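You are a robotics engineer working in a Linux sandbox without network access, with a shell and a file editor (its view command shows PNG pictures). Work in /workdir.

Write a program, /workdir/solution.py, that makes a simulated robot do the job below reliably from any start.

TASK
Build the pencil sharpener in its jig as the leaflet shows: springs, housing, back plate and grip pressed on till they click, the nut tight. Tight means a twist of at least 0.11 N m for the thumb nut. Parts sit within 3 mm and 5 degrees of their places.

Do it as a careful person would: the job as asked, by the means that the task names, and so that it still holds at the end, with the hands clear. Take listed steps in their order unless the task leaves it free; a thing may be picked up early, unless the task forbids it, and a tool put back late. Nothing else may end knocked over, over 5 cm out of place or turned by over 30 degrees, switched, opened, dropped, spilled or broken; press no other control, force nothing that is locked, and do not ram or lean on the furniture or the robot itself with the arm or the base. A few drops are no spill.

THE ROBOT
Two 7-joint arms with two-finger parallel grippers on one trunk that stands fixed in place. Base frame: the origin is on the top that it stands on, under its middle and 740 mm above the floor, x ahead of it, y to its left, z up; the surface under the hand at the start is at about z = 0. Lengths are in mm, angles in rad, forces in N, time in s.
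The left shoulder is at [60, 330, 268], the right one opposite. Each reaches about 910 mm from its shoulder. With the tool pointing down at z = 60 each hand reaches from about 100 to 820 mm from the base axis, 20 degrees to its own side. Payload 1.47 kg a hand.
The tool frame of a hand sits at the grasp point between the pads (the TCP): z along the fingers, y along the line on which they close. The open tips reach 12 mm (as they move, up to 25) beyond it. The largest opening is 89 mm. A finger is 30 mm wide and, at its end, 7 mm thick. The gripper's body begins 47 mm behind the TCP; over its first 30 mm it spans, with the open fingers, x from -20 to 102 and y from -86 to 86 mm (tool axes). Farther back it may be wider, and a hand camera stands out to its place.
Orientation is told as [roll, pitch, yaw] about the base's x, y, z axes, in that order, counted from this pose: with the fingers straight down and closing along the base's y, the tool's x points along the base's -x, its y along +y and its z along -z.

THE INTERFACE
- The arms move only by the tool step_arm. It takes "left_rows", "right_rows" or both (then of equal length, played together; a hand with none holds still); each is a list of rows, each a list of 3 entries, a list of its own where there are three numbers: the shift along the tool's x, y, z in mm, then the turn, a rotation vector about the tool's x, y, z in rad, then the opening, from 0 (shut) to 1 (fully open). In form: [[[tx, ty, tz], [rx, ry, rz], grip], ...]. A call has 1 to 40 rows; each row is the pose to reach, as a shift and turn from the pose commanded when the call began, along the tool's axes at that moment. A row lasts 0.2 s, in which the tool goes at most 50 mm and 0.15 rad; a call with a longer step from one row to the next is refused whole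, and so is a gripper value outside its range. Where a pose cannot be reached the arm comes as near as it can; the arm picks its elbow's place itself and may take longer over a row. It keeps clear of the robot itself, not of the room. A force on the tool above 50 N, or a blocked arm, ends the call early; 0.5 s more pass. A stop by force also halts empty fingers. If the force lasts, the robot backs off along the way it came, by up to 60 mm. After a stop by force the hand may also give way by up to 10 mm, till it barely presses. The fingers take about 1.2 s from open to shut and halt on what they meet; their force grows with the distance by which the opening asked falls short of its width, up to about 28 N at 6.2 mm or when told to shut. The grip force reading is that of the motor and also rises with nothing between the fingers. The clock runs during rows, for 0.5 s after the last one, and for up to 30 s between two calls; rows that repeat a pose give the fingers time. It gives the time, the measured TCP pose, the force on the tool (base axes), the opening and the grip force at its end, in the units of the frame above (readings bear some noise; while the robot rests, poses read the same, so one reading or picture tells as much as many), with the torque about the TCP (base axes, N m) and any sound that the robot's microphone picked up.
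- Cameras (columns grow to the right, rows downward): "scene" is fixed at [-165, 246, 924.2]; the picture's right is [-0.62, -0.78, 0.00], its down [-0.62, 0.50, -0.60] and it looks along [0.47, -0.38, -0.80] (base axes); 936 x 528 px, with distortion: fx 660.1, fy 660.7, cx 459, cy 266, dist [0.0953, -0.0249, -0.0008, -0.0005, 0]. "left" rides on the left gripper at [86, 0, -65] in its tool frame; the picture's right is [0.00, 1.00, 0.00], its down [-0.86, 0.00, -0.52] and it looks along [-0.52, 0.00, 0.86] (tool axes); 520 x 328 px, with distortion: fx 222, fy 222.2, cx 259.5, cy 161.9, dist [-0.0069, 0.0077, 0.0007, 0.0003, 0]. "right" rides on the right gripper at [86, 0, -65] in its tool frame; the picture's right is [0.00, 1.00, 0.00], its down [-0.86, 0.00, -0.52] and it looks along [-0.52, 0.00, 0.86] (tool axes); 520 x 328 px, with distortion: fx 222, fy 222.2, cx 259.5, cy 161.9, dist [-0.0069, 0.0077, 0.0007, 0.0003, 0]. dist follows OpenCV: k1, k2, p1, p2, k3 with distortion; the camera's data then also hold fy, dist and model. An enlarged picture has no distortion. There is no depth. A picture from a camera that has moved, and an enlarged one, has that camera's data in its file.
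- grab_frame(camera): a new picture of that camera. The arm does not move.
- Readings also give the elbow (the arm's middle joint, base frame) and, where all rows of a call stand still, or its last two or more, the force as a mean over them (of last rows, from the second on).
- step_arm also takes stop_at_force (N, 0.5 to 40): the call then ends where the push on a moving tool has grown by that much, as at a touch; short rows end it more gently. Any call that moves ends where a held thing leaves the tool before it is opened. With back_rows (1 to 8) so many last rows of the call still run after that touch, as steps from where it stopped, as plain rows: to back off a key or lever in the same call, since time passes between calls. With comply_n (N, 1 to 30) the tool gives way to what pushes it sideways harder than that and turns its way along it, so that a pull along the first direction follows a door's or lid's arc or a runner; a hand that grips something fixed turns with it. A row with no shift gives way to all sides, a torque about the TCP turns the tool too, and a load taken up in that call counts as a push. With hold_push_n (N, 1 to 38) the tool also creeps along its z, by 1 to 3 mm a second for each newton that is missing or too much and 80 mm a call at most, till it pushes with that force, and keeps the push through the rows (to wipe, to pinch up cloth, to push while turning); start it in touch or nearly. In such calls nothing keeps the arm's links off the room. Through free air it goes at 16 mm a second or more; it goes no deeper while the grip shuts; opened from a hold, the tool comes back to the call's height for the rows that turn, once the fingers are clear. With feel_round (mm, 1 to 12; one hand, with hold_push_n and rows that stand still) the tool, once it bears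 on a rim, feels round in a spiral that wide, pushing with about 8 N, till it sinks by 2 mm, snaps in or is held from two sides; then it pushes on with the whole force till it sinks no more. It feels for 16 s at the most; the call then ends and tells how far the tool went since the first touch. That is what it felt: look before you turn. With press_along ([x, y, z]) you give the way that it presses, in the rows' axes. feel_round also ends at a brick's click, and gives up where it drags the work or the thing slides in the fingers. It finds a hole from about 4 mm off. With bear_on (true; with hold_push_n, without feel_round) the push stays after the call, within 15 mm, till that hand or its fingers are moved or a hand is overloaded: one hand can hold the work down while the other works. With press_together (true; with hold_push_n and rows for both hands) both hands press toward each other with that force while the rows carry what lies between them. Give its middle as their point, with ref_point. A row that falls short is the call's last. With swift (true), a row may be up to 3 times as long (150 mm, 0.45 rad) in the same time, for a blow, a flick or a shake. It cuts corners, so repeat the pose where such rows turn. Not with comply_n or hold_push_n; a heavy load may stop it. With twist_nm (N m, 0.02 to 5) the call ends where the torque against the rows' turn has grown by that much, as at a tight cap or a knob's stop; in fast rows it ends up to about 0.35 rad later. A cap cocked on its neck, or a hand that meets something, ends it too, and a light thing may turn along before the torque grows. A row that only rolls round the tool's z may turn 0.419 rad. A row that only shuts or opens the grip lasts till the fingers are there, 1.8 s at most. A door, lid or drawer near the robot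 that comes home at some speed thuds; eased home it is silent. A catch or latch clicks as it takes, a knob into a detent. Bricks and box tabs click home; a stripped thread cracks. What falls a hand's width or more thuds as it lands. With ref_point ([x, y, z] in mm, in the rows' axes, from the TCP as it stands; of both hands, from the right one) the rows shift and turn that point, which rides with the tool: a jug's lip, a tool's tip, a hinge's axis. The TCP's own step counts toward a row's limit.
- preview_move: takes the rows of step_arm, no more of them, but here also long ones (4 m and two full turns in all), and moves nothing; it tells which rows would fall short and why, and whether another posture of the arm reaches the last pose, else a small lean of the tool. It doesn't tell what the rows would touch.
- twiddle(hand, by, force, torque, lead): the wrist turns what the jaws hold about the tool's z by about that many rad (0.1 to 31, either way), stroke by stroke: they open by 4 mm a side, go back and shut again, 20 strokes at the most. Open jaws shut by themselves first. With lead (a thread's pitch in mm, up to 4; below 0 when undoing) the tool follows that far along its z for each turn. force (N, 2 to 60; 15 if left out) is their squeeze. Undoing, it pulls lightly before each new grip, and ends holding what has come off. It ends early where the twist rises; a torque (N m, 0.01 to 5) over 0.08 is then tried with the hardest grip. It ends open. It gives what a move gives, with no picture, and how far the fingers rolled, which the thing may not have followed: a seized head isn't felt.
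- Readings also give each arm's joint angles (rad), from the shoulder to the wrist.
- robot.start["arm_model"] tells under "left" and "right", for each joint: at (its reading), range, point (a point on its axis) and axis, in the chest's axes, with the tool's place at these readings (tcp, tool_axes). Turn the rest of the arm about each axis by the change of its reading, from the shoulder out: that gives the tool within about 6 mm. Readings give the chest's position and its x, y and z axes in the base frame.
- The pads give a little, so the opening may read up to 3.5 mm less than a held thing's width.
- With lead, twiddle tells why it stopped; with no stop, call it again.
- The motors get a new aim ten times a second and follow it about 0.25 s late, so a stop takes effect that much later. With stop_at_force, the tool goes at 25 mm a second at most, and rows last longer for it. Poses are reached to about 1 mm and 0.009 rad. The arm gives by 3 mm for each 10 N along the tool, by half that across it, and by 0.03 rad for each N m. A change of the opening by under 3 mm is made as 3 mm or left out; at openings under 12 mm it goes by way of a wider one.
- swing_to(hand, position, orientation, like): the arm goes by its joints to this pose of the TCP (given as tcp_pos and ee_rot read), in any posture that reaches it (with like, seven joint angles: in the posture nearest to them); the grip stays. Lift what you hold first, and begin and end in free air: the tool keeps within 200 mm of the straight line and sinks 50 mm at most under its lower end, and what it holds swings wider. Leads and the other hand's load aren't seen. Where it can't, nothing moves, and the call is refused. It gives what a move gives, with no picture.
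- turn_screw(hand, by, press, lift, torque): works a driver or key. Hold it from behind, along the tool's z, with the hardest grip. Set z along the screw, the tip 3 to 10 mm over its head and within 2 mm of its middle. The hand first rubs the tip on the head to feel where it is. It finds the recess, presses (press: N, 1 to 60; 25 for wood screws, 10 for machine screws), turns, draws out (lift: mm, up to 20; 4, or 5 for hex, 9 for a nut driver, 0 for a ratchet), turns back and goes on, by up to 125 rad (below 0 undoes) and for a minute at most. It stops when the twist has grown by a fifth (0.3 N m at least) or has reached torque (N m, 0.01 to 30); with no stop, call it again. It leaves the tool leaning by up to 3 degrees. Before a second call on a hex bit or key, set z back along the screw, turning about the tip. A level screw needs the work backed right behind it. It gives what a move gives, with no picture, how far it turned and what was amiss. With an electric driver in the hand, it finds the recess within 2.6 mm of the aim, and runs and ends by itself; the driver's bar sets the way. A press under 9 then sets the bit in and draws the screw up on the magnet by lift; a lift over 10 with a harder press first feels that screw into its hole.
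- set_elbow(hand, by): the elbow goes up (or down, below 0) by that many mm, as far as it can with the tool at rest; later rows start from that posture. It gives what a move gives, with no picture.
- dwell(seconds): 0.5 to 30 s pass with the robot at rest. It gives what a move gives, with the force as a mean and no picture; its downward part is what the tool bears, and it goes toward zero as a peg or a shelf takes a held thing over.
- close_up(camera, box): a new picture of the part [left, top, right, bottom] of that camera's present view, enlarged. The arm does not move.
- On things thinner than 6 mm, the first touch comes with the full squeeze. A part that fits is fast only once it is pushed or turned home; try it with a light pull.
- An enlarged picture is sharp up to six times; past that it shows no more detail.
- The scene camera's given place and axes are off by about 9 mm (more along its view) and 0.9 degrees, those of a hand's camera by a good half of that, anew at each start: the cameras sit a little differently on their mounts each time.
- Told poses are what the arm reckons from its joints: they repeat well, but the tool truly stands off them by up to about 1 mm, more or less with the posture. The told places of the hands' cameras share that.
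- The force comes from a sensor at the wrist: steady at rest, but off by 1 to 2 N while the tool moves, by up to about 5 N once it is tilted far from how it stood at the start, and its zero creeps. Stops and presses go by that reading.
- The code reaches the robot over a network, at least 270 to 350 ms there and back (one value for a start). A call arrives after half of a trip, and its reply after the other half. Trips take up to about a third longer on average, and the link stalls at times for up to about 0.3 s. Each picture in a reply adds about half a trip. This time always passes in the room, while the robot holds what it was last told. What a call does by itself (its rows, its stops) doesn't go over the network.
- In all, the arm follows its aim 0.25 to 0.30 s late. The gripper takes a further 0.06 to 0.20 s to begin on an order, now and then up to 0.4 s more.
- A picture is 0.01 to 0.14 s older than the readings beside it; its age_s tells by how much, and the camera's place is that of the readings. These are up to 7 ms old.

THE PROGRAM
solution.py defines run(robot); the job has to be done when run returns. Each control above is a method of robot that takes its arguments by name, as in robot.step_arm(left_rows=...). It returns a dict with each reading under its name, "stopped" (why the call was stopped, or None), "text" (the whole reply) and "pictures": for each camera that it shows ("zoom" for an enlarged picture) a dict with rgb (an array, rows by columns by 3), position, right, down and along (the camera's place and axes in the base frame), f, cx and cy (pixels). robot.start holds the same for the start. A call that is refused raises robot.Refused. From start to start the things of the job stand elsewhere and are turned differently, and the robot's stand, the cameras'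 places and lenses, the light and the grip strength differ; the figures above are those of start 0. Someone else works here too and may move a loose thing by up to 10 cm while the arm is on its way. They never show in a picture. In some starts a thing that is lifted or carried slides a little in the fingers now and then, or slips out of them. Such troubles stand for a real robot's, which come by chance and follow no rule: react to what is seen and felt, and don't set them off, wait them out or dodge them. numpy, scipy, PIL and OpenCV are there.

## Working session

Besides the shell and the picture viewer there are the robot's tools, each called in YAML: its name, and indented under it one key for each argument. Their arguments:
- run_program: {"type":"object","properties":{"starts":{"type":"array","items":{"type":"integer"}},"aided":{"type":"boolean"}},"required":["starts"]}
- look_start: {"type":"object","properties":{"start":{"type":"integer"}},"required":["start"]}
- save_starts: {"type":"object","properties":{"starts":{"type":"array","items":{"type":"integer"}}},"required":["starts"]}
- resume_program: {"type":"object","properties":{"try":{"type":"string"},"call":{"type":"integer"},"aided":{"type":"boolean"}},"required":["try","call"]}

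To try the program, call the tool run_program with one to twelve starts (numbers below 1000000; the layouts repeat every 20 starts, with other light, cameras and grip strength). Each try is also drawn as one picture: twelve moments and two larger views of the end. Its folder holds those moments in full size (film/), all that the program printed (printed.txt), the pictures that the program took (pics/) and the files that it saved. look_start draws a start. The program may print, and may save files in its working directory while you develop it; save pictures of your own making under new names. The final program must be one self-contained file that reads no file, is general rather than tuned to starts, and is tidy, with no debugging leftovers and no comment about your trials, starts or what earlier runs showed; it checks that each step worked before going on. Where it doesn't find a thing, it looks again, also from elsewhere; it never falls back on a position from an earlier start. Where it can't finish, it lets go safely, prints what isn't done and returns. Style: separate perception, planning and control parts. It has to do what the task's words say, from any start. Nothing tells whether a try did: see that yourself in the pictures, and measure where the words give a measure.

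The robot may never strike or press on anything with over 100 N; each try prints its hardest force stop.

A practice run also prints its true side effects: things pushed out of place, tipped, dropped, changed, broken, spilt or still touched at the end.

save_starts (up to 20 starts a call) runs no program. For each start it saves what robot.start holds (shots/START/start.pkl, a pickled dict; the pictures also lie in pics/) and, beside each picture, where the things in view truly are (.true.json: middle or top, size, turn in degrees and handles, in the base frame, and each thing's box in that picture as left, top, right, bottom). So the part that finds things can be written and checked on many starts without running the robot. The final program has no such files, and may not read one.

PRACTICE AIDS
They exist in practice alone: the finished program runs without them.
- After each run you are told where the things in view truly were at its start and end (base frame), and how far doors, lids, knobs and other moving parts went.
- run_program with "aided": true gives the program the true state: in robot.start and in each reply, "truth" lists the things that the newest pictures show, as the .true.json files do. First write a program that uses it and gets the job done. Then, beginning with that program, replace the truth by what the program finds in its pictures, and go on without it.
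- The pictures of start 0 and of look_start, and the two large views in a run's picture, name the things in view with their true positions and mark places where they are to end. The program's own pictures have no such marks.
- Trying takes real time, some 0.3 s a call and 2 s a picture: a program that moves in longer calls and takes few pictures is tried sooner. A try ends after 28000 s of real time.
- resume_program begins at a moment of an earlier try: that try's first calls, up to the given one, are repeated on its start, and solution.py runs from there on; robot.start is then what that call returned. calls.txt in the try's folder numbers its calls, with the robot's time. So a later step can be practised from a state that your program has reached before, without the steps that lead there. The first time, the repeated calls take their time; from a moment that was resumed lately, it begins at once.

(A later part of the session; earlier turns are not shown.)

run_program:
  starts: [174,175,176,177,178,179,180,181,182,184,185,186]
  aided: true

```text
start 174: the program ran to its end; ended at 1307 s after 735 calls; force stops 0; side effects: none; picture: runs/059_start174/film.png
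truly, at the start (base frame, mm): chuck middle [129.0, -24.0, 23.0], turned -82.0 degrees; front plate middle [129.0, 113.0, 29.0], turned -96.0 degrees; bush middle [154.0, -90.0, 7.0], turned -122.0 degrees; spindle middle [322.0, -275.0, 44.0], turned -76.0 degrees; fluted roller middle [334.0, -325.0, 26.0], turned -76.0 degrees; ring gear middle [118.0, -207.0, 4.0], turned -47.0 degrees; clear drawer middle [208.0, -4.0, 27.0], turned -102.0 degrees; collar middle [231.0, -319.0, 4.0], turned -68.0 degrees; crank middle [163.0, -340.0, 12.0], turned -80.0 degrees; feed spring middle [344.0, -369.0, 27.0], turned -76.0 degrees; feed spring middle [355.0, -413.0, 27.0], turned -76.0 degrees; housing middle [268.0, 279.0, 26.0], turned -92.0 degrees; back plate middle [304.0, 64.0, 6.0], turned -12.0 degrees; thumb nut middle [244.0, -503.0, 7.0], turned -128.0 degrees; crank grip middle [426.0, -454.0, 13.0], turned -118.0 degrees; leaflet middle [528.0, -58.0, 133.0], turned -98.0 degrees
truly, at the end (base frame, mm): chuck middle [304.0, -120.0, 33.0], turned -90.0 degrees; front plate middle [271.0, -119.0, 52.0], turned -90.0 degrees; spindle middle [293.0, -120.0, 77.0], turned -178.0 degrees; fluted roller middle [286.0, -120.0, 64.0], turned -55.0 degrees; collar middle [296.0, -120.0, 95.0], turned -43.0 degrees; crank middle [274.0, -120.0, 111.0], turned -180.0 degrees; feed spring middle [313.0, -103.0, 46.0], turned -114.0 degrees; housing middle [271.0, -119.0, 57.0], turned -90.0 degrees; back plate middle [271.0, -119.0, 86.0], turned -91.0 degrees; thumb nut middle [295.0, -120.0, 115.0], turned 130.0 degrees; crank grip middle [249.0, -120.0, 119.0], turned -100.0 degrees; leaflet middle [528.0, -58.0, 133.0], turned -98.0 degrees; pegged block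 middle [337.0, -340.0, 12.0], turned -76.0 degrees
The sharpener is built.

start 175: the program ran to its end; ended at 1312 s after 725 calls; force stops 0; side effects: none; picture: runs/059_start175/film.png
truly, at the start (base frame, mm): chuck middle [134.0, -144.0, 23.0], turned -78.0 degrees; front plate middle [150.0, 137.0, 29.0], turned -73.0 degrees; bush middle [182.0, -279.0, 7.0], turned -96.0 degrees; spindle middle [350.0, -306.0, 44.0], turned -93.0 degrees; fluted roller middle [348.0, -357.0, 26.0], turned -93.0 degrees; ring gear middle [215.0, -413.0, 4.0], turned -30.0 degrees; clear drawer middle [139.0, -38.0, 27.0], turned -105.0 degrees; collar middle [145.0, -241.0, 4.0], turned -78.0 degrees; crank middle [282.0, -451.0, 12.0], turned -89.0 degrees; feed spring middle [345.0, -402.0, 27.0], turned -93.0 degrees; feed spring middle [343.0, -447.0, 27.0], turned -93.0 degrees; housing middle [385.0, 237.0, 26.0], turned -55.0 degrees; back plate middle [343.0, -23.0, 6.0], turned -11.0 degrees; thumb nut middle [148.0, -507.0, 7.0], turned -103.0 degrees; crank grip middle [400.0, -526.0, 13.0], turned -94.0 degrees; leaflet middle [541.0, -64.0, 133.0], turned -81.0 degrees
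truly, at the end (base frame, mm): chuck middle [305.0, -170.0, 33.0], turned -90.0 degrees; front plate middle [271.0, -170.0, 52.0], turned -91.0 degrees; spindle middle [293.0, -171.0, 77.0], turned -178.0 degrees; fluted roller middle [286.0, -171.0, 64.0], turned -78.0 degrees; crank middle [274.0, -171.0, 111.0], turned -179.0 degrees; feed spring middle [313.0, -154.0, 46.0], turned -118.0 degrees; feed spring middle [279.0, -187.0, 46.0], turned -115.0 degrees; housing middle [271.0, -170.0, 57.0], turned -91.0 degrees; back plate middle [271.0, -170.0, 86.0], turned -91.0 degrees; thumb nut middle [295.0, -171.0, 115.0], turned -152.0 degrees; crank grip middle [249.0, -172.0, 119.0], turned -85.0 degrees; leaflet middle [541.0, -64.0, 133.0], turned -81.0 degrees; pegged block middle [347.0, -372.0, 12.0], turned -93.0 degrees
The sharpener is built.

start 176: the program ran to its end; ended at 1439 s after 848 calls; force stops 0; side effects: none; picture: runs/059_start176/film.png
truly, at the start (base frame, mm): chuck middle [123.0, -51.0, 23.0], turned -91.0 degrees; front plate middle [201.0, 112.0, 29.0], turned -98.0 degrees; bush middle [131.0, -281.0, 7.0], turned -92.0 degrees; spindle middle [301.0, -321.0, 44.0], turned -67.0 degrees; fluted roller middle [321.0, -369.0, 26.0], turned -67.0 degrees; ring gear middle [182.0, -389.0, 4.0], turned -69.0 degrees; clear drawer middle [223.0, -64.0, 27.0], turned -96.0 degrees; collar middle [229.0, -309.0, 4.0], turned -112.0 degrees; crank middle [76.0, -482.0, 12.0], turned -71.0 degrees; feed spring middle [338.0, -410.0, 27.0], turned -67.0 degrees; feed spring middle [356.0, -452.0, 27.0], turned -67.0 degrees; housing middle [218.0, 226.0, 26.0], turned -110.0 degrees; back plate middle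 [307.0, -37.0, 6.0], turned -16.0 degrees; thumb nut middle [245.0, -581.0, 7.0], turned -75.0 degrees; crank grip middle [297.0, -527.0, 13.0], turned -114.0 degrees; leaflet middle [534.0, -264.0, 133.0], turned -87.0 degrees
truly, at the end (base frame, mm): chuck middle [255.0, -170.0, 33.0], turned -90.0 degrees; front plate middle [220.0, -170.0, 52.0], turned -90.0 degrees; spindle middle [243.0, -170.0, 77.0], turned -180.0 degrees; fluted roller middle [236.0, -171.0, 64.0], turned -77.0 degrees; collar middle [246.0, -170.0, 95.0], turned -134.0 degrees; crank middle [224.0, -171.0, 112.0], turned -180.0 degrees; feed spring middle [263.0, -153.0, 46.0], turned -97.0 degrees; feed spring middle [229.0, -186.0, 46.0], turned -89.0 degrees; housing middle [220.0, -170.0, 57.0], turned -91.0 degrees; back plate middle [220.0, -170.0, 86.0], turned -91.0 degrees; thumb nut middle [245.0, -170.0, 115.0], turned -137.0 degrees; crank grip middle [200.0, -171.0, 120.0], turned -75.0 degrees; leaflet middle [534.0, -264.0, 133.0], turned -87.0 degrees; pegged block middle [326.0, -383.0, 12.0], turned -67.0 degrees
The sharpener is built.

start 177: the program ran to its end; ended at 1574 s after 866 calls; force stops 0; side effects: none; picture: runs/059_start177/film.png
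truly, at the start (base frame, mm): chuck middle [221.0, 2.0, 23.0], turned -105.0 degrees; front plate middle [291.0, 199.0, 29.0], turned -75.0 degrees; bush middle [174.0, -197.0, 7.0], turned -102.0 degrees; spindle middle [313.0, -257.0, 44.0], turned -86.0 degrees; fluted roller middle [317.0, -308.0, 26.0], turned -86.0 degrees; ring gear middle [209.0, -356.0, 4.0], turned -34.0 degrees; clear drawer middle [139.0, 50.0, 27.0], turned -115.0 degrees; collar middle [228.0, -292.0, 4.0], turned -85.0 degrees; feed spring middle [320.0, -353.0, 27.0], turned -86.0 degrees; feed spring middle [323.0, -398.0, 27.0], turned -86.0 degrees; housing middle [120.0, 167.0, 26.0], turned -69.0 degrees; back plate middle [337.0, 26.0, 6.0], turned -7.0 degrees; thumb nut middle [198.0, -522.0, 7.0], turned -111.0 degrees; crank grip middle [176.0, -456.0, 13.0], turned -81.0 degrees; leaflet middle [545.0, -204.0, 133.0], turned -107.0 degrees; pegged block middle [318.0, -323.0, 12.0], turned -86.0 degrees
truly, at the end (base frame, mm): chuck middle [304.0, -120.0, 33.0], turned -90.0 degrees; front plate middle [271.0, -120.0, 52.0], turned -90.0 degrees; spindle middle [293.0, -119.0, 77.0], turned 170.0 degrees; fluted roller middle [286.0, -118.0, 64.0], turned -95.0 degrees; collar middle [296.0, -120.0, 95.0], turned -65.0 degrees; crank middle [274.0, -120.0, 111.0], turned -180.0 degrees; housing middle [271.0, -120.0, 57.0], turned -90.0 degrees; back plate middle [271.0, -120.0, 86.0], turned -90.0 degrees; thumb nut middle [295.0, -120.0, 115.0], turned 180.0 degrees; crank grip middle [249.0, -120.0, 119.0], turned -35.0 degrees; leaflet middle [545.0, -204.0, 133.0], turned -107.0 degrees; pegged block middle [317.0, -323.0, 12.0], turned -86.0 degrees
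Setback in 'fit the chuck': the part slipped out of the fingers.
Setback in 'fit the front plate': the part slipped out of the fingers.
Setback in 'fit the grip': the grip has slid in the fingers.
The sharpener is built.

start 178: the program ran to its end; ended at 1478 s after 846 calls; force stops 0; side effects: none; picture: runs/059_start178/film.png
truly, at the start (base frame, mm): chuck middle [117.0, -83.0, 23.0], turned -83.0 degrees; front plate middle [169.0, 103.0, 29.0], turned -83.0 degrees; bush middle [94.0, -225.0, 7.0], turned -86.0 degrees; spindle middle [269.0, -304.0, 44.0], turned -85.0 degrees; fluted roller middle [274.0, -355.0, 26.0], turned -85.0 degrees; ring gear middle [166.0, -389.0, 4.0], turned -96.0 degrees; clear drawer middle [113.0, -5.0, 27.0], turned -75.0 degrees; collar middle [151.0, -329.0, 4.0], turned -110.0 degrees; crank middle [175.0, -493.0, 12.0], turned -74.0 degrees; feed spring middle [278.0, -400.0, 27.0], turned -85.0 degrees; feed spring middle [282.0, -445.0, 27.0], turned -85.0 degrees; housing middle [156.0, 220.0, 26.0], turned -117.0 degrees; back plate middle [261.0, -33.0, 6.0], turned -8.0 degrees; thumb nut middle [186.0, -567.0, 7.0], turned -111.0 degrees; leaflet middle [462.0, -237.0, 133.0], turned -101.0 degrees
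truly, at the end (base frame, mm): chuck middle [254.0, -170.0, 33.0], turned -90.0 degrees; front plate middle [221.0, -170.0, 52.0], turned -90.0 degrees; spindle middle [243.0, -170.0, 77.0], turned -178.0 degrees; fluted roller middle [236.0, -171.0, 64.0], turned -63.0 degrees; collar middle [246.0, -170.0, 95.0], turned -86.0 degrees; crank middle [224.0, -170.0, 112.0], turned -180.0 degrees; feed spring middle [262.0, -154.0, 46.0], turned -80.0 degrees; housing middle [221.0, -170.0, 57.0], turned -90.0 degrees; back plate middle [221.0, -170.0, 86.0], turned -90.0 degrees; thumb nut middle [245.0, -170.0, 115.0], turned -158.0 degrees; crank grip middle [199.0, -171.0, 120.0], turned -43.0 degrees; leaflet middle [462.0, -237.0, 133.0], turned -101.0 degrees; pegged block middle [276.0, -370.0, 12.0], turned -85.0 degrees
Setback in 'fit the chuck': the chuck isn't where it was.
Setback in 'fit the bush': the fingers met something beside the bush.
Setback in 'fit the housing': the part slipped out of the fingers.
The sharpener is built.

start 179: the program ran to its end; ended at 1410 s after 802 calls; force stops 0; side effects: none; picture: runs/059_start179/film.png
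truly, at the start (base frame, mm): chuck middle [209.0, -3.0, 23.0], turned -89.0 degrees; front plate middle [226.0, 152.0, 29.0], turned -86.0 degrees; bush middle [264.0, -261.0, 7.0], turned -94.0 degrees; spindle middle [416.0, -287.0, 44.0], turned -108.0 degrees; fluted roller middle [400.0, -336.0, 26.0], turned -108.0 degrees; ring gear middle [292.0, -378.0, 4.0], turned -48.0 degrees; clear drawer middle [161.0, 74.0, 27.0], turned -79.0 degrees; collar middle [136.0, -237.0, 4.0], turned -102.0 degrees; crank middle [159.0, -326.0, 12.0], turned -73.0 degrees; feed spring middle [387.0, -378.0, 27.0], turned -108.0 degrees; feed spring middle [373.0, -421.0, 27.0], turned -108.0 degrees; housing middle [314.0, 252.0, 26.0], turned -84.0 degrees; back plate middle [344.0, 21.0, 6.0], turned 21.0 degrees; thumb nut middle [136.0, -413.0, 7.0], turned -83.0 degrees; crank grip middle [229.0, -465.0, 13.0], turned -127.0 degrees; leaflet middle [510.0, -20.0, 133.0], turned -90.0 degrees
truly, at the end (base frame, mm): chuck middle [305.0, -120.0, 33.0], turned -90.0 degrees; front plate middle [271.0, -120.0, 52.0], turned -90.0 degrees; spindle middle [293.0, -120.0, 77.0], turned -179.0 degrees; collar middle [296.0, -120.0, 95.0], turned 148.0 degrees; crank middle [274.0, -121.0, 111.0], turned -180.0 degrees; housing middle [271.0, -120.0, 57.0], turned -90.0 degrees; back plate middle [271.0, -120.0, 86.0], turned -90.0 degrees; thumb nut middle [295.0, -120.0, 115.0], turned 159.0 degrees; crank grip middle [249.0, -121.0, 119.0], turned -88.0 degrees; leaflet middle [510.0, -20.0, 133.0], turned -90.0 degrees; pegged block middle [395.0, -350.0, 12.0], turned -108.0 degrees
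Setback in 'fit the housing': the housing has slid in the fingers.
Setback in 'fit the back plate': the back plate has slid in the fingers.
The sharpener is built.

start 180: the program ran to its end; ended at 1240 s after 682 calls; force stops 0; side effects: none; picture: runs/059_start180/film.png
truly, at the start (base frame, mm): chuck middle [200.0, -7.0, 23.0], turned -58.0 degrees; front plate middle [379.0, 164.0, 29.0], turned -106.0 degrees; bush middle [273.0, -282.0, 7.0], turned -95.0 degrees; spindle middle [336.0, -254.0, 44.0], turned -87.0 degrees; fluted roller middle [339.0, -306.0, 26.0], turned -87.0 degrees; ring gear middle [260.0, -343.0, 4.0], turned -83.0 degrees; clear drawer middle [203.0, 78.0, 27.0], turned -80.0 degrees; collar middle [144.0, -174.0, 4.0], turned -107.0 degrees; crank middle [219.0, -442.0, 12.0], turned -128.0 degrees; feed spring middle [341.0, -351.0, 27.0], turned -87.0 degrees; feed spring middle [343.0, -396.0, 27.0], turned -87.0 degrees; back plate middle [314.0, 9.0, 6.0], turned -16.0 degrees; thumb nut middle [127.0, -483.0, 7.0], turned -94.0 degrees; crank grip middle [378.0, -509.0, 13.0], turned -99.0 degrees; leaflet middle [540.0, -252.0, 133.0], turned -76.0 degrees; pegged block middle [339.0, -321.0, 12.0], turned -87.0 degrees
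truly, at the end (base frame, mm): chuck middle [305.0, -120.0, 33.0], turned -90.0 degrees; front plate middle [271.0, -120.0, 52.0], turned -90.0 degrees; spindle middle [293.0, -120.0, 77.0], turned 179.0 degrees; fluted roller middle [286.0, -119.0, 64.0], turned -89.0 degrees; collar middle [296.0, -120.0, 95.0], turned -74.0 degrees; crank middle [274.0, -120.0, 111.0], turned 179.0 degrees; feed spring middle [313.0, -103.0, 46.0], turned -127.0 degrees; housing middle [271.0, -120.0, 57.0], turned -90.0 degrees; back plate middle [271.0, -120.0, 86.0], turned -90.0 degrees; thumb nut middle [295.0, -120.0, 115.0], turned -161.0 degrees; crank grip middle [249.0, -119.0, 119.0], turned -70.0 degrees; leaflet middle [540.0, -252.0, 133.0], turned -76.0 degrees; pegged block middle [339.0, -321.0, 12.0], turned -87.0 degrees
The sharpener is built.

start 181: the program ran to its end; ended at 1540 s after 896 calls; force stops 0; side effects: none; picture: runs/059_start181/film.png
truly, at the start (base frame, mm): chuck middle [134.0, -44.0, 23.0], turned -127.0 degrees; front plate middle [280.0, 174.0, 29.0], turned -70.0 degrees; bush middle [162.0, -162.0, 7.0], turned -114.0 degrees; spindle middle [386.0, -283.0, 44.0], turned -98.0 degrees; fluted roller middle [379.0, -334.0, 26.0], turned -98.0 degrees; ring gear middle [131.0, -224.0, 4.0], turned -78.0 degrees; clear drawer middle [129.0, 44.0, 27.0], turned -103.0 degrees; collar middle [215.0, -284.0, 4.0], turned -74.0 degrees; crank middle [256.0, -438.0, 12.0], turned -128.0 degrees; feed spring middle [373.0, -378.0, 27.0], turned -98.0 degrees; feed spring middle [367.0, -423.0, 27.0], turned -98.0 degrees; housing middle [325.0, 273.0, 26.0], turned -81.0 degrees; back plate middle [305.0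, 37.0, 6.0], turned -14.0 degrees; thumb nut middle [181.0, -415.0, 7.0], turned -99.0 degrees; crank grip middle [290.0, -355.0, 13.0], turned -85.0 degrees; leaflet middle [586.0, -147.0, 133.0], turned -81.0 degrees
truly, at the end (base frame, mm): chuck middle [305.0, -121.0, 33.0], turned -90.0 degrees; front plate middle [271.0, -120.0, 52.0], turned -90.0 degrees; spindle middle [293.0, -121.0, 77.0], turned -178.0 degrees; collar middle [296.0, -120.0, 95.0], turned -102.0 degrees; crank middle [274.0, -121.0, 112.0], turned -180.0 degrees; housing middle [271.0, -120.0, 57.0], turned -90.0 degrees; back plate middle [271.0, -120.0, 86.0], turned -91.0 degrees; thumb nut middle [295.0, -120.0, 115.0], turned 153.0 degrees; crank grip middle [249.0, -121.0, 120.0], turned -78.0 degrees; leaflet middle [586.0, -147.0, 133.0], turned -81.0 degrees; pegged block middle [377.0, -349.0, 12.0], turned -98.0 degrees
Setback in 'fit the drawer': the drawer catches on something.
Setback in 'fit the drawer': the drawer has slid in the fingers.
Setback in 'fit the collar': the fingers met something beside the collar.
Setback in 'fit the thumb nut': the thumb nut has slid in the fingers.
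The sharpener is built.

start 182: the program ran to its end; ended at 1439 s after 810 calls; force stops 0; side effects: none; picture: runs/059_start182/film.png
truly, at the start (base frame, mm): chuck middle [138.0, -131.0, 23.0], turned -71.0 degrees; front plate middle [144.0, 110.0, 29.0], turned -92.0 degrees; bush middle [138.0, -225.0, 7.0], turned -92.0 degrees; spindle middle [317.0, -342.0, 44.0], turned -83.0 degrees; fluted roller middle [323.0, -393.0, 26.0], turned -83.0 degrees; ring gear middle [216.0, -411.0, 4.0], turned -48.0 degrees; clear drawer middle [125.0, -54.0, 27.0], turned -68.0 degrees; collar middle [232.0, -295.0, 4.0], turned -122.0 degrees; crank middle [134.0, -427.0, 12.0], turned -70.0 degrees; feed spring middle [329.0, -437.0, 27.0], turned -83.0 degrees; feed spring middle [334.0, -482.0, 27.0], turned -83.0 degrees; housing middle [348.0, 213.0, 26.0], turned -78.0 degrees; back plate middle [313.0, -18.0, 6.0], turned 1.0 degrees; thumb nut middle [223.0, -570.0, 7.0], turned -74.0 degrees; crank grip middle [260.0, -486.0, 13.0], turned -81.0 degrees; leaflet middle [521.0, -139.0, 133.0], turned -89.0 degrees
truly, at the end (base frame, mm): chuck middle [305.0, -170.0, 33.0], turned -90.0 degrees; front plate middle [271.0, -170.0, 52.0], turned -90.0 degrees; spindle middle [293.0, -170.0, 77.0], turned -178.0 degrees; fluted roller middle [286.0, -171.0, 64.0], turned -64.0 degrees; collar middle [296.0, -170.0, 95.0], turned 156.0 degrees; crank middle [274.0, -170.0, 111.0], turned 180.0 degrees; housing middle [271.0, -170.0, 57.0], turned -90.0 degrees; back plate middle [271.0, -170.0, 86.0], turned -90.0 degrees; thumb nut middle [295.0, -170.0, 115.0], turned -161.0 degrees; crank grip middle [249.0, -170.0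, 120.0], turned -44.0 degrees; leaflet middle [521.0, -139.0, 133.0], turned -89.0 degrees; pegged block middle [325.0, -408.0, 12.0], turned -83.0 degrees
Setback in 'fit the front plate': the part slipped out of the fingers.
Setback in 'fit the front plate': the front plate isn't where it was.
Setback in 'fit the thumb nut': the thumb nut has slid in the fingers.
The sharpener is built.

start 184: the program ran to its end; ended at 1318 s after 755 calls; force stops 0; side effects: none; picture: runs/059_start184/film.png
truly, at the start (base frame, mm): chuck middle [101.0, -163.0, 23.0], turned -92.0 degrees; front plate middle [133.0, 114.0, 29.0], turned -102.0 degrees; bush middle [175.0, -228.0, 7.0], turned -80.0 degrees; spindle middle [404.0, -233.0, 44.0], turned -99.0 degrees; fluted roller middle [396.0, -284.0, 26.0], turned -99.0 degrees; ring gear middle [290.0, -324.0, 4.0], turned -40.0 degrees; clear drawer middle [126.0, -38.0, 27.0], turned -98.0 degrees; crank middle [111.0, -435.0, 12.0], turned -124.0 degrees; feed spring middle [389.0, -328.0, 27.0], turned -99.0 degrees; feed spring middle [382.0, -373.0, 27.0], turned -99.0 degrees; housing middle [319.0, 247.0, 26.0], turned -76.0 degrees; back plate middle [351.0, 14.0, 6.0], turned -24.0 degrees; thumb nut middle [340.0, -441.0, 7.0], turned -126.0 degrees; leaflet middle [549.0, -62.0, 133.0], turned -89.0 degrees; pegged block middle [393.0, -299.0, 12.0], turned -99.0 degrees
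truly, at the end (base frame, mm): chuck middle [304.0, -170.0, 33.0], turned -90.0 degrees; front plate middle [270.0, -170.0, 52.0], turned -90.0 degrees; spindle middle [293.0, -170.0, 77.0], turned -178.0 degrees; fluted roller middle [287.0, -171.0, 64.0], turned -109.0 degrees; ring gear middle [296.0, -170.0, 75.0], turned -45.0 degrees; crank middle [275.0, -170.0, 112.0], turned -180.0 degrees; feed spring middle [312.0, -153.0, 46.0], turned -148.0 degrees; feed spring middle [279.0, -186.0, 46.0], turned -136.0 degrees; housing middle [270.0, -170.0, 57.0], turned -91.0 degrees; back plate middle [270.0, -170.0, 86.0], turned -91.0 degrees; thumb nut middle [296.0, -170.0, 114.0], turned 115.0 degrees; crank grip middle [251.0, -170.0, 120.0], turned -63.0 degrees; pegged block middle [393.0, -299.0, 12.0], turned -99.0 degrees; leaflet middle [549.0, -62.0, 133.0], turned -89.0 degrees
The sharpener is built.

start 185: the program ran to its end; ended at 1271 s after 717 calls; force stops 0; side effects: none; picture: runs/059_start185/film.png
truly, at the start (base frame, mm): chuck middle [170.0, -14.0, 23.0], turned -75.0 degrees; front plate middle [241.0, 166.0, 29.0], turned -81.0 degrees; bush middle [110.0, -104.0, 7.0], turned -68.0 degrees; spindle middle [319.0, -236.0, 44.0], turned -87.0 degrees; fluted roller middle [322.0, -287.0, 26.0], turned -87.0 degrees; ring gear middle [139.0, -233.0, 4.0], turned -63.0 degrees; clear drawer middle [130.0, 78.0, 27.0], turned -120.0 degrees; collar middle [219.0, -269.0, 4.0], turned -74.0 degrees; crank middle [184.0, -456.0, 12.0], turned -79.0 degrees; feed spring middle [324.0, -332.0, 27.0], turned -87.0 degrees; feed spring middle [326.0, -377.0, 27.0], turned -87.0 degrees; housing middle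 [295.0, 292.0, 26.0], turned -114.0 degrees; back plate middle [308.0, 32.0, 6.0], turned 14.0 degrees; crank grip middle [240.0, -520.0, 13.0], turned -117.0 degrees; leaflet middle [520.0, -140.0, 133.0], turned -100.0 degrees; pegged block middle [322.0, -302.0, 12.0], turned -87.0 degrees
truly, at the end (base frame, mm): chuck middle [305.0, -120.0, 33.0], turned -90.0 degrees; front plate middle [271.0, -120.0, 52.0], turned -90.0 degrees; spindle middle [293.0, -120.0, 77.0], turned -179.0 degrees; collar middle [296.0, -120.0, 95.0], turned -55.0 degrees; crank middle [274.0, -120.0, 111.0], turned 180.0 degrees; housing middle [271.0, -120.0, 57.0], turned -90.0 degrees; back plate middle [271.0, -120.0, 86.0], turned -90.0 degrees; thumb nut middle [295.0, -120.0, 115.0], turned 178.0 degrees; crank grip middle [249.0, -120.0, 119.0], turned -72.0 degrees; leaflet middle [520.0, -140.0, 133.0], turned -100.0 degrees; pegged block middle [322.0, -302.0, 12.0], turned -87.0 degrees
The sharpener is built.

start 186: the program ran to its end; ended at 1469 s after 864 calls; force stops 0; side effects: none; picture: runs/059_start186/film.png
truly, at the start (base frame, mm): chuck middle [113.0, -67.0, 23.0], turned -101.0 degrees; front plate middle [203.0, 130.0, 29.0], turned -94.0 degrees; bush middle [122.0, -236.0, 7.0], turned -108.0 degrees; spindle middle [288.0, -339.0, 44.0], turned -80.0 degrees; fluted roller middle [298.0, -390.0, 26.0], turned -80.0 degrees; clear drawer middle [114.0, 17.0, 27.0], turned -106.0 degrees; collar middle [214.0, -322.0, 4.0], turned -88.0 degrees; crank middle [73.0, -426.0, 12.0], turned -117.0 degrees; feed spring middle [305.0, -434.0, 27.0], turned -80.0 degrees; feed spring middle [313.0, -478.0, 27.0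], turned -80.0 degrees; housing middle [233.0, 226.0, 26.0], turned -70.0 degrees; back plate middle [278.0, 4.0, 6.0], turned -16.0 degrees; thumb nut middle [327.0, -541.0, 7.0], turned -56.0 degrees; crank grip middle [381.0, -509.0, 13.0], turned -101.0 degrees; leaflet middle [499.0, -226.0, 133.0], turned -77.0 degrees; pegged block middle [300.0, -405.0, 12.0], turned -80.0 degrees
truly, at the end (base frame, mm): chuck middle [255.0, -170.0, 33.0], turned -90.0 degrees; front plate middle [221.0, -170.0, 52.0], turned -90.0 degrees; spindle middle [243.0, -170.0, 77.0], turned -179.0 degrees; fluted roller middle [236.0, -171.0, 64.0], turned -68.0 degrees; collar middle [246.0, -171.0, 95.0], turned -114.0 degrees; crank middle [224.0, -171.0, 111.0], turned 180.0 degrees; feed spring middle [263.0, -154.0, 46.0], turned -107.0 degrees; housing middle [221.0, -170.0, 57.0], turned -90.0 degrees; back plate middle [221.0, -170.0, 86.0], turned -90.0 degrees; thumb nut middle [245.0, -170.0, 115.0], turned -164.0 degrees; crank grip middle [199.0, -170.0, 119.0], turned -71.0 degrees; leaflet middle [499.0, -226.0, 133.0], turned -77.0 degrees; pegged block middle [300.0, -405.0, 12.0], turned -80.0 degrees
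The sharpener is built.
```

```bash
cd /workdir; cat /tmp/cov0.txt /tmp/cov1.txt; awk '/== fit the crank/,0' runs/059_start177/log.txt | cut -c1-180 | head -90
```

```text
104
done
104
done
== fit the crank call 614 t 1027.6 real 1184 cpu 129 pics 180
   approach right FETCH [127.    -1.09  77.61   0.1    0.3 ] w5 aside12 lean0.3 c1.6 t1041.5
  168 locate crank 0.60 [0.1 0.3 -0.2|0.000 0.000 0.002] True truth[ 0.8 -0.2 -0.2] yaw -87.0 tilt 0
  169 locate crank 0.62 [0.5 0.2 -0.1|-0.000 -0.000 0.000] True truth[ 0.9 -0.6 -0.1] yaw -87.0 tilt 0
  170 locate_held crank 0.74 (firm 0.74 loose 0.75) [0.8 0.1 0.1|0.002 0.003 -0.000]  truth[ 0.1 -0.8 -0. ] yaw -87.0 tilt 0
  171 locate_held crank 0.70 (firm 0.70 loose 0.70) [0.8 0.1 0.1|0.001 0.003 -0.001]  truth[ 0.3 -0.7  0.5] yaw -87.0 tilt 0
   grasp w 4.9 now 4.9 F[ 0.9 -0.7 -0.6]
  172 locate_held crank 0.70 (firm 0.70 loose 0.70) [0.8 0.1 0.1|0.001 0.003 -0.001]  truth[ 0.3 -0.6 -0.5] yaw -87.0 tilt 0
   # 636 step_arm touch  [286.6, -510.8, 37.8] t 1067.0
   set_down [290.37  -0.67  72.8   -0.32   0.3 ]
   approach right fit [269.    -0.57  74.36   2.2   -0.  ] w18 aside0.0 lean0.0 c0.5 t1081.3
  173 locate crank 0.61 [-0.4 -0.7 -0.2|-0.000 -0.000 0.002] True truth[ 0.3 -0.4 -0.2] yaw -87.0 tilt 0
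  174 locate crank 0.67 [-0.3 0.1 -0.2|0.000 -0.000 -0.000] True truth[ 0.4 -0.1 -0. ] yaw -87.0 tilt 0
  175 locate_held crank 0.67 (firm 0.67 loose 0.69) [0.9 0.0 -0.6|0.002 -0.003 0.005]  truth[0.5 0.2 0.3] yaw -87.0 tilt 0
  176 locate_held crank 0.67 (firm 0.67 loose 0.65) [0.5 -0.1 -0.3|0.002 -0.002 0.009]  truth[ 0.1  0.  -0.2] yaw -87.0 tilt 0
   grasp w 18.0 now 18.0 F[ 0.6 -0.5 -0.7]
  177 locate_held crank 0.61 (firm 0.61 loose 0.61) [0.9 0.2 -0.4|0.001 0.001 0.001]  truth[ 1.1 -0.  -0.3] yaw -175.0 tilt 0
  178 locate_held crank 0.71 (firm 0.71 loose 0.72) [0.9 0.1 -0.6|0.001 -0.003 0.002]  truth[0.3 0.2 0.4] yaw -175.0 tilt 0
  179 locate_jig jig 0.68 [-0.4 0.1 -0.3|-0.000 0.000 0.002]  
  180 locate_fitted spindle 0.72 [-0.2 -0.1 0.0|0.003 0.002 -0.041] seat [-0.2 -0.4 0.1|0.001 -0.001 0.049]  truth[ 0.3 -0.4 -0.1] yaw -174.0 tilt 0
   line_up 23 spin 0.0 [-0.1 0.0 0.4|-0.002 0.002 0.005]
   # 663 step_arm touch  [289.3, -119.9, 127.3] t 1115.7
   feel_down [-0.1 0.3 -0.3|-0.002 0.002 0.005] F[ 0.4 -0.6 -0.1] w18.0
  181 seated crank 0.88 [-1.7 0.0 0.3|0.020 -0.006 0.044] seat [-1.2 0.2 0.1|0.020 -0.166 0.099] True truth[1.4 0.1 0.6] yaw -174.0 tilt 10
== saved after fit the crank call 667
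== fit the thumb nut call 667 t 1120.4 real 1267 cpu 135 pics 193
   approach right fit [236.64  -0.94  63.27   0.    -0.  ] w24 aside0.0 lean0.0 c0.0 t1131.5
  182 locate thumb nut 0.78 [-0.9 -0.1 -0.0|-0.000 -0.000 0.000] True truth[-0.2 -0.2  0.1] yaw -111.0 tilt 0
  183 locate thumb nut 0.76 [-0.1 0.1 -0.0|-0.000 -0.000 0.000] True truth[-0.1 -0.3  0.2] yaw -111.0 tilt 0
  184 locate_held thumb nut 0.77 (firm 0.77 loose 0.77) [0.1 0.0 -0.3|0.002 0.010 -0.001]  truth[-0.  -0.1  0.3] yaw -111.0 tilt 1
  185 locate_held thumb nut 0.77 (firm 0.77 loose 0.78) [0.1 0.0 -0.3|0.002 0.010 -0.001]  truth[-0.  -0.4 -0.3] yaw -111.0 tilt 1
   grasp w 23.5 now 23.5 F[ 0.6 -0.7 -0.8]
  186 locate_held thumb nut 0.77 (firm 0.77 loose 0.78) [0.2 0.0 -0.3|0.002 0.011 -0.001]  truth[ 0.1  0.4 -0.6] yaw -57.0 tilt 1
  187 locate_held thumb nut 0.78 (firm 0.78 loose 0.79) [0.2 0.0 -0.4|0.002 0.014 -0.001]  truth[ 0.2  0.2 -0.1] yaw -57.0 tilt 1
  188 locate_jig jig 0.68 [0.2 -0.3 -0.2|-0.000 0.000 -0.001]  
  189 locate_fitted spindle 0.66 [-0.1 0.1 0.0|0.004 0.016 0.098] seat [-0.3 -0.3 0.1|0.004 0.015 0.147]  truth[0.6 0.3 0.2] yaw -174.0 tilt 1
   line_up 15 spin 0.0 [-0.1 0.3 -0.3|0.002 -0.002 0.000]
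   # 692 step_arm touch  [295.2, -119.6, 143.0] t 1162.7
   feel_down [-0.3 0.0 4.9|0.002 0.000 0.000] F[ 0.5 -0.9  0.2] w23.2
  190 seated thumb nut 0.78 [-0.3 -1.1 -0.1|0.001 -0.015 -0.000] seat [-1.1 -0.6 4.9|0.001 -0.015 0.000] True truth[ 0.1  0.8 -0.2] yaw -57.0 tilt 0
== saved after fit the thumb nut call 696
== run the nut down call 696 t 1167.5 real 1310 cpu 138 pics 201
   roll -5.20 z137.6 w33.9
   roll -5.20 z137.2 w33.6
   roll -5.20 z137.0 w33.1
   # 710 step_arm stopped in row 10 (right hand): the torque grew by the amount asked; the commanded pose is now the measured one  [297.1, -119.6, 138.0] t 1227.0
   roll -5.20 z138.0 w32.8
   roll -5.20 z136.3 w32.5
   # 718 step_arm stopped in row 20 (right hand): the torque grew by the amount asked; the commanded pose is now the measured one  [296.7, -119.3, 137.2] t 1256.3
   roll -5.20 z137.2 w32.5
   roll -5.20 z137.6 w32.8
  191 locate_crank crank 0.75 [1.6 0.7 -0.1|0.006 -0.079 0.019] seat [1.5 0.9 -0.1|0.010 -0.078 0.119]  truth[-0.4  0.   1. ] yaw -173.0 tilt 4
   # 729 step_arm stopped in row 11 (right hand): the torque grew by the amount asked; the commanded pose is now the measured one  [296.5, -119.6, 137.6] t 1288.5
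   roll -1.50 z137.6 w32.5
  192 locate_crank crank 0.85 [1.4 0.3 0.1|-0.001 -0.064 0.025] seat [1.2 0.8 0.1|0.012 -0.064 0.425]  truth[-0.   0.5  0.5] yaw -156.0 tilt 4
   truth [('spindle', [294.0, -121.0, 77.0], -154.0, 0), ('crank', [277.0, -128.0, 111.0], -156.0, 4), ('thumb nut', [297.0, -119.0, 115.0], -61.0, 0)] jig yaw -0.0
== saved after run the nut down call 735
== tighten the nut call 735 t 1296.2 real 1490 cpu 139 pics 204
  193 locate_crank crank 0.85 [1.5 0.1 0.1|-0.001 -0.062 0.024] seat [1.3 0.7 0.1|0.012 -0.062 0.424]  truth[-0.1  0.6  0.5] yaw -156.0 tilt 4
   twiddle ': 2.199\nstrokes: 2'
   twiddle ': 2.199\nstrokes: 2'
   twiddle ': 2.199\nstrokes: 2'
   twiddle ': 2.199\nstrokes: 2'
   # 754 twiddle the twist at the wrist rose to the torque asked for  [294.3, -120.1, 138.4] t 1379.7
   twiddle ': 1.134\nstrokes: 2\nstopped: the twist at the wrist rose to the torque asked for'
  194 locate_crank crank 0.73 [-1.2 0.4 0.2|0.004 -0.008 -0.026] seat [-0.2 1.2 0.2|-0.001 -0.009 -1.109]  truth[-0.2 -0.4  0.2] yaw 117.0 tilt 0
  195 seated thumb nut 0.77 [-0.0 0.0 0.0|-0.011 -0.000 0.000] seat [-0.2 1.2 0.0|-0.010 0.006 -1.109] True truth[ 0.  -0.1 -0.3] yaw 116.0 tilt 0
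   truth [('spindle', [295.0, -116.0, 77.0], 107.0, 0), ('crank', [286.0, -100.0, 112.0], 117.0, 0), ('thumb nut', [296.0, -119.0, 114.0], 116.0, 0)] jig yaw -0.0
== saved after tighten the nut call 761
== turn the crank to its place call 761 t 1394.6 real 1639 cpu 141 pics 208
  196 locate_crank crank 0.74 [-1.2 0.4 0.3|-0.002 -0.009 0.079] seat [-0.1 1.2 0.3|-0.007 -0.007 -1.104]  truth[-0.3 -0.4  0.1] yaw 117.0 tilt 0
   roll 1.10 z137.9 w36.0
  197 locate_crank crank 0.85 [-0.2 -0.0 -0.2|-0.002 -0.010 0.008] seat [-0.2 -0.0 -0.2|-0.002 -0.010 0.008]  truth[-0.3  0.3  0.6] yaw -180.0 tilt 0
   truth [('spindle', [292.0, -120.0, 77.0], 171.0, 0), ('crank', [274.0, -120.0, 112.0], -180.0, 0), ('thumb nut', [295.0, -120.0, 114.0], 180.0, 0)] jig yaw -0.0
== saved after turn the crank to its place call 770
== fit the grip call 770 t 1412.9 real 1657 cpu 142 pics 211
   approach right FETCH [172.73  -0.83  77.47   0.     0.15] w17 aside8 lean0.15 c0.4 t1426.4
  198 locate grip 0.58 [-0.3 0.4 -0.0|0.000 0.000 -0.000] True truth[ 0.7 -0.4  0.1] yaw -81.0 tilt 0
  199 locate grip 0.58 [-0.0 0.1 -0.1|0.000 0.000 -0.000] True truth[ 0.7 -0.5  0.2] yaw -81.0 tilt 0
  200 locate_held grip 0.68 (firm 0.68 loose 0.71) [0.3 0.0 0.1|0.003 -0.009 -0.002]  truth[ 0.  -0.8  0.4] yaw -81.0 tilt 0
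  201 locate_held grip 0.61 (firm 0.61 loose 0.63) [0.2 0.0 0.2|0.003 -0.014 -0.002]  truth[ 0.8 -0.9 -0.1] yaw -81.0 tilt 0
   grasp w 16.8 now 16.8 F[ 0.7 -0.1 -0.1]
  202 locate_held grip 0.61 (firm 0.61 loose 0.62) [0.2 0.0 0.2|0.003 -0.014 -0.002]  truth[ 0.8 -0.9 -0.1] yaw -81.0 tilt 0
   # 792 step_arm touch  [225.6, -500.9, 37.0] t 1449.1
   set_down [237.79  -0.8   72.    -0.03   0.14]
   approach right fit [241.74  -0.8   75.36   0.    -0.  ] w17 aside0.0 lean0.0 c0.0 t1459.0
  203 locate grip 0.54 [0.5 -0.1 -0.0|0.000 0.000 -0.000] True truth[0.5 0.2 0.1] yaw -81.0 tilt 0
  204 locate grip 0.63 [-0.4 0.2 -0.1|0.000 0.000 -0.000] True truth[ 0.6 -0.2  0.2] yaw -81.0 tilt 0
  205 locate_held grip 0.71 (firm 0.71 loose 0.72) [0.3 0.1 -0.5|0.003 -0.013 -0.003]  truth[ 0.2 -0.2  0.4] yaw -81.0 tilt 0
  206 locate_held grip 0.65 (firm 0.65 loose 0.66) [0.3 0.1 -0.6|0.003 -0.013 -0.003]  truth[ 0.7 -1.1  0.8] yaw -81.0 tilt 0
```

```bash
cd /workdir; cat src/50_control.py; sed -n 1,72p dev/d_log.py | cut -c1-260
```

```text
# =============================================================================
# Control
# =============================================================================

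class Setback(Exception):
    """Something went wrong in a step, which is then begun again."""


class Unreachable(Setback):
    """The arm can't get to a pose."""


class Refusal(Unreachable):
    """The robot didn't begin a move."""


class Stuck(Exception):
    """A step can't be done."""


class Arm:
    """One arm with its gripper and camera.  It keeps count of the pose last commanded, as rows start from that."""

    ROW_SHIFT, CARRYING_SHIFT, ROW_TURN, ROWS = 45.0, 24.0, 0.14, 40
    LOOKOUT_HEIGHT = 330.0

    def __init__(self, robot, side):
        self.robot, self.side = robot, side
        self.reading = robot.start
        self.joints = Kinematics(robot.start["arm_model"][side], robot.start["chest position"])
        self.base = self.joints.base
        self.aim, self.grip = self.pose, 1.0
        picture = robot.start["pictures"][side]
        self.told_mount = inverse(self.pose) @ rigid(camera_axes(picture), picture["position"])
        self.mount, self.calibrated = self.told_mount, False
        self.lens = picture["f"], np.array([picture["cx"], picture["cy"]]), np.array(picture["rgb"].shape[1::-1])
        self.load_width = None
        self.sounds = []

    def read(self, name):
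        return np.array(self.reading[f"{self.side}_{name}"], float)

    @property
    def pose(self):
        return rigid(Rotation.from_euler("xyz", self.read("ee_rot")).as_matrix(), self.read("tcp_pos"))

    @property
    def opening(self):
        return float(self.read("grip_width"))

    def call(self, control, **arguments):
        """Orders a move; returns why it was stopped, or None."""
        try:
            self.reading = getattr(self.robot, control)(**arguments)
        except self.robot.Refused as refusal:
            raise Refusal(f"the {self.side} arm refused a move: {refusal}") from refusal
        if self.reading.get("heard"):
            self.sounds.append(self.reading["heard"])
        return self.reading["stopped"]

    def check_load(self):
        if self.load_width is not None and self.opening < self.grip * FULL_OPENING + min(3.0, self.load_width / 2):
            self.load_width = None
            raise Setback("the part slipped out of the fingers")

    def rows(self, poses):
        steps = [to_vector(inverse(self.aim) @ pose) for pose in poses]
        return {f"{self.side}_rows": [[(TOOL_AXES * s[:3]).tolist(), (TOOL_AXES * s[3:]).tolist(), self.grip] for s in steps]}

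    def can_follow(self, poses):
        """Whether the joints, and the robot's own body, let the hand pass through these poses."""
        path = steps_along([self.aim, *poses], self.ROW_SHIFT, self.ROW_TURN)[:self.ROWS]
        return "every row is in reach" in self.robot.preview_move(**self.rows(path))["text"]

    def follow(self, poses, stride=ROW_SHIFT, **options):
        """Moves through the poses in straight lines; returns why the move ended early, or None.

        If the hand comes to rest short of its aim with nothing pushing it back, the move is taken up again from there.
        """
        path, lapses = steps_along([self.aim, *poses], stride, self.ROW_TURN), 0
        while path:
            part = path[:self.ROWS]
            stopped = self.call("step_arm", **self.rows(part), **options)
            short = distance(self.pose, part[-1]) > (5 if lapses < 2 else 15) + np.linalg.norm(self.read("ft_force"))
            passed, self.aim = nearest_on([self.aim, *part], self.pose) if stopped or short else (len(part), part[-1])
            self.check_load()
            if stopped or (short and lapses == 2):
                return stopped or "the arm fell short"
            path = path[passed:]
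            if short:
                ahead = [pose for pose in path[:-1] if distance(pose, self.aim) > 2]
                path, lapses = steps_along([self.aim, *ahead, path[-1]], stride, self.ROW_TURN), lapses + 1
        return None

    def go(self, poses, **options):
        """A move that has to get through."""
        stopped = self.follow(poses, **options)
        if stopped:
            raise (Unreachable if "blocked" in stopped else Setback)(f"a move of the {self.side} arm ended early: {stopped}")

    def swing(self, goal):
        """Goes by the joints, into the posture with the elbow straight above the line from the base to the hand."""
        like = self.joints.solve(goal)
        stopped = self.call("swing_to", hand=self.side, position=goal[:3, 3].tolist(), like=None if like is None else like.tolist(),
                            orientation=Rotation.from_matrix(goal[:3, :3]).as_euler("xyz").tolist())
        self.aim = self.pose if stopped else goal
        self.check_load()
        if stopped:
            raise (Unreachable if "blocked" in stopped else Setback)(f"a swing of the {self.side} arm ended early: {stopped}")

    def turn_to(self, goal):
        """Turns the hand on the spot: in a swing, or by rows where it is too near the robot's body for that."""
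        try:
            self.swing(goal)
        except Refusal:
            self.go([from_polar(self.base, *(polar(self.base, self.aim) + polar(self.base, goal)) / 2), goal])

    def arrive(self, goal, wiggle=0.025):
        """Comes to the pose from a little above and aside in yaw, since very small steps are not made."""
        for _ in range(3):
            stopped = self.follow([goal @ flat(0, 0, 3.5, wiggle), goal], stop_at_force=6)
            miss = to_vector(inverse(goal) @ self.pose)
            if stopped or (np.hypot(*miss[:2]) < 0.3 and np.abs(miss[3:]).max() < 0.006):
                break
            self.aim = self.pose

    def open_to(self, width):
        self.grip, self.load_width = float(np.clip(width / FULL_OPENING, 0, 1)), None
        self.call("step_arm", **self.rows([self.aim]))

    def press(self, most=30.0, step=3.0):
        """Pushes straight down till there is a click, and eases off; tells whether it clicked.

        The arm bends outwards as it pushes, so the aim leans inwards to match.
        """
        start, rest, heard = self.pose, self.read("ft_force"), len(self.sounds)
        outward = unit(start[:2, 3] - self.base)
        for _ in range(9):
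            force = self.read("ft_force") - rest
            if "snap" in self.sounds[heard:] or force[2] > most:
                break
            drift = self.pose[:2, 3] - start[:2, 3] - 0.15 * force[:2]
            self.follow([shifted(self.aim, *(-0.25 * step * outward - 0.7 * drift), -step)] * 2)
        self.follow([shifted(start, dz=self.pose[2, 3] - start[2, 3] - 0.5)])
        return "snap" in self.sounds[heard:]

    def rub(self, goal, push):
        """Goes to the side while bearing down with a steady force."""
        self.call("step_arm", **self.rows(steps_along([self.aim, goal], 4, self.ROW_TURN)), hold_push_n=push)
        self.aim = self.pose

    def roll(self, angle, **options):
        """Shuts the fingers, turns about the hand's axis, anticlockwise as seen from above, and opens them again."""
        opening, turns = self.opening, np.r_[np.zeros(7), np.linspace(0, angle, 2 + int(abs(angle) / 0.405))[1:]]
        stopped = self.call("step_arm", **{f"{self.side}_rows": [[[0, 0, 0], [0, 0, -turn], 0.0] for turn in turns.tolist()]}, **options)
        self.aim = self.pose
        self.open_to(opening)
        return stopped

    def twiddle(self, angle, lead, torque):
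        stopped = self.call("twiddle", hand=self.side, by=angle, lead=lead, torque=torque)
        self.aim, self.grip = self.pose, self.opening / FULL_OPENING
        return stopped

    def picture(self, box):
        picture = self.robot.close_up(camera=self.side, box=[float(v) for v in box])["pictures"]["zoom"]
        hand = rigid(camera_axes(picture) @ self.told_mount[:3, :3].T, self.read("tcp_pos"))
        return View(picture, hand, self.mount, self.opening)

    def picture_of(self, points, margin=4.0):
        """The largest picture that holds these points."""
        focal, centre, size = self.lens
        local = apply(inverse(self.pose @ self.mount), points)
        pixels = (centre + focal * local[:, :2] / np.maximum(local[:, 2:], 1.0)).clip(0, size)
        low, high = pixels.min(0) - margin, pixels.max(0) + margin
        span = size * np.clip(((high - low) / size).max(), 1 / 6, 1)
        corner = ((low + high - span) / 2).clip(0, size - span)
        return self.picture([*corner, *(corner + span)])

    def whole_picture(self):
        return self.picture([0, 0, *self.lens[2]])

    def panorama(self):
        """Enlarged pictures of all that lies above the fingers in the camera's view."""
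        return [self.picture([left, top, left + 200, top + 126]) for top in (0, 114) for left in (0, 160, 320)]


def camera_axes(picture):
    return Rotation.from_matrix(np.c_[picture["right"], picture["down"], picture["along"]]).as_matrix()


def nearest_on(path, pose):
    """The pose on the path that lies nearest to the given one, and before it the number of the stretch that it is on."""
    options = []
    for a, b in zip(path, path[1:]):
        run = b[:3, 3] - a[:3, 3]
        options.append(between(a, b, np.clip((pose[:3, 3] - a[:3, 3]) @ run / (run @ run + 1e-9), 0, 1)))
    return min(enumerate(options), key=lambda option: np.linalg.norm(to_vector(inverse(option[1]) @ pose) * [1, 1, 1, 30, 30, 30]))




import pickle,time,os,glob,re,traceback
cv2.setNumThreads(1)
np.set_printoptions(suppress=True,linewidth=200,precision=2)
ALL=[JIG,BLOCK,LEAFLET]+STEPS; BY={p.name:p for p in ALL}
LOG=open('log.txt','w',buffering=1); T0=time.time(); G={}
def log(*a): print(*a,file=LOG)
def pv(p):
    v=to_vector(p); return '[%.1f %.1f %.1f|%.3f %.3f %.3f]'%tuple(v)
TN={'drawer':'clear drawer','roller':'fluted roller','grip':'crank grip','spring 1':'feed spring','spring 2':'feed spring'}
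class Count:
    def __init__(s,r,n,start): s.r=r; s.n=n; s.start=start; s.Refused=r.Refused; s.truth=[]; s.t=r.start['time_s']; s.pics=0
    def __getattr__(s,k):
        def f(**a):
            s.n+=1
            if time.time()-T0>globals().get('CAP',1e9): raise TimeoutError('cap')
            try: rep=getattr(s.r,k)(**a)
            except s.r.Refused as e: log('   #',s.n,k,'REFUSED',str(e)[:300]); raise
            s.t=rep.get('time_s',s.t); s.truth=rep.get('truth',[]); s.pics+=k=='close_up'
            if k=='preview_move' and 'every row is in reach' not in rep['text']: log('   #',s.n,'preview',rep['text'][:260].replace('\n',' '))
            if rep.get('stopped') or rep.get('heard'): log('   #',s.n,k,re.sub('stopped in .*the force on the tool changed by as much.*','touch',str(rep.get('stopped')))[:200],rep.get('heard') or '',rep.get('right_tcp_pos'),'t',s.t)
            return rep
        return f
_rows=Arm.rows
def rows(s,poses): s.last=(s.aim,poses); return _rows(s,poses)
Arm.rows=rows
_call=Arm.call
def call(s,control,**a):
    s.last0=s.__dict__.pop('last',None); r=_call(s,control,**a)
    if control=='step_arm' and not r and s.last0 and distance(s.pose,s.last0[1][-1])>3+np.linalg.norm(s.read('ft_force'))/2:
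        log('   LAPSE',G['r'].n,polar(s.base,s.last0[0]),'->',polar(s.base,s.last0[1][-1]),'at',polar(s.base,s.pose),[pv(inverse(s.last0[0])@p) for p in s.last0[1][:3]],[k for k in a if 'rows' not in k],' | '.join(l for l in s.reading['text'].split('\n') if no
    return r
Arm.call=call
def wstate(W): return dict(poses={p.name:v for p,v in W.poses.items()},last_seen={p.name:v for p,v in W.last_seen.items()},pegged=[p.name for p in W.pegged],fitted=[p.name for p in W.fitted],table=W.table)
def wload(W,S):
    W.poses={BY[n]:v for n,v in S['poses'].items()}; W.last_seen={BY[n]:v for n,v in S['last_seen'].items()}; W.pegged=[BY[n] for n in S['pegged']]; W.fitted=[BY[n] for n in S['fitted']]; W.table=S['table']
def vpack(v): return dict(png=cv2.imencode('.png',v.rgb)[1],f=v.focal,cx=v.centre[0],cy=v.centre[1],hand=v.hand,opening=v.opening,mount=inverse(v.hand)@v.pose)
ALLFITS=[]
_refine=refine
def refine(*a,**k):
    f=_refine(*a,**k); ALLFITS.append((f,a[2])); return f
def tru(part,pose):
    n=TN.get(part.name,part.name); T=[t for t in G['r'].truth if t['name']==n]
    if not T: return ''
    c=(part.shape.corners.min(0)+part.shape.corners.max(0))/2; c=apply(pose,c); t=min(T,key=lambda t:np.linalg.norm(t['centre']-c))
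    return 'truth%s yaw %s tilt %s'%((t['centre']-c).round(1),t['yaw'],t.get('tilt'))
def watch(name):
    fn=getattr(World,name)
    def w(W,*a):
        S=wstate(W); n0=len(ALLFITS); r=fn(W,*a); FITS=ALLFITS[n0:]; part=a[0] if isinstance(a[0],Part) else JIG if name=='locate_jig' else SPINDLE if name=='locate_spindle' else CRANK
        V=[x for x in a if isinstance(x,list) and x and isinstance(x[0],View)][0]; G['k']=G.get('k',0)+1
        if FITS:
            f,p0=FITS[0] if name=='seated' else max(FITS,key=lambda x:x[0].score); d=pv(inverse(p0)@f.pose)
            if name=='locate_fitted' and part is SPINDLE: f=Fit(W.poses[part],f.score)
            if name=='locate_held': d='(firm %.2f loose %.2f) '%(FITS[0][0].score,max(x[0].score for x in FITS[1:]))+('SLID ' if r[1] else '')+pv(r[0].pose@a[1].hand); f=Fit(V[0].hand@r[0].pose,r[0].score)
            if name in('locate_fitted','locate_crank','seated','locate_spindle'): d+=' seat '+pv(inverse(W.frame@part.seat)@f.pose)
            if name!='spot' or part in W.poses: log('  %03d'%G['k'],name,part.name,'%.2f'%f.score,d if name!='spot' else pv(W.poses[part]),r if isinstance(r,(bool,np.bool_)) else '',tru(part,f.pose) if name not in('spot','locate_jig') else '')
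            if name!='spot': pickle.dump(dict(name=name,part=part.name,S=S,views=[vpack(v) for v in V],pose=f.pose,start=p0,held=a[2] if name=='locate_held' else None,grasp=a[1].__dict__ if name=='locate_held' else None,extra=[x[1] for x in a[-1]] if name in('
        return r
    setattr(World,name,w)
for n in('locate','locate_jig','locate_fitted','seated','locate_crank','locate_held','locate_spindle'): watch(n)
def after(cls,name,say):
    fn=getattr(cls,name)
    def w(s,*a,**k):
        r=fn(s,*a,**k); log('  ',name,say(s,r,*a)); return r
    setattr(cls,name,w)
after(Job,'approach',lambda s,r,p:f"{r.arm.side} {'fit' if r.to_fit else 'FETCH'} {polar(r.arm.base,s.arm.aim)} w{r.grasp.width} aside{r.grasp.aside} lean{r.grasp.lean} c{r.cost:.1f} t{G['r'].t}")
after(Job,'grasp',lambda s,r,p:f"w {s.arm.load_width} now {s.arm.opening} F{s.arm.read('ft_force')}")
after(Job,'feel_down',lambda s,r,t,g,e:f"{pv(inverse(s.load.hand_for(t))@s.builder.pose)} F{s.builder.read('ft_force')} w{s.builder.opening}")
after(Job,'line_up',lambda s,r,h,b,sp:f"{h} spin {sp} {pv(inverse(s.load.hand_for(shifted(r,dz=h)))@s.builder.pose)}")
after(Job,'calibrate',lambda s,r,a:f"{a.side} {pv(inverse(a.told_mount)@a.mount)} jig {pv(s.world.frame)}")
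```

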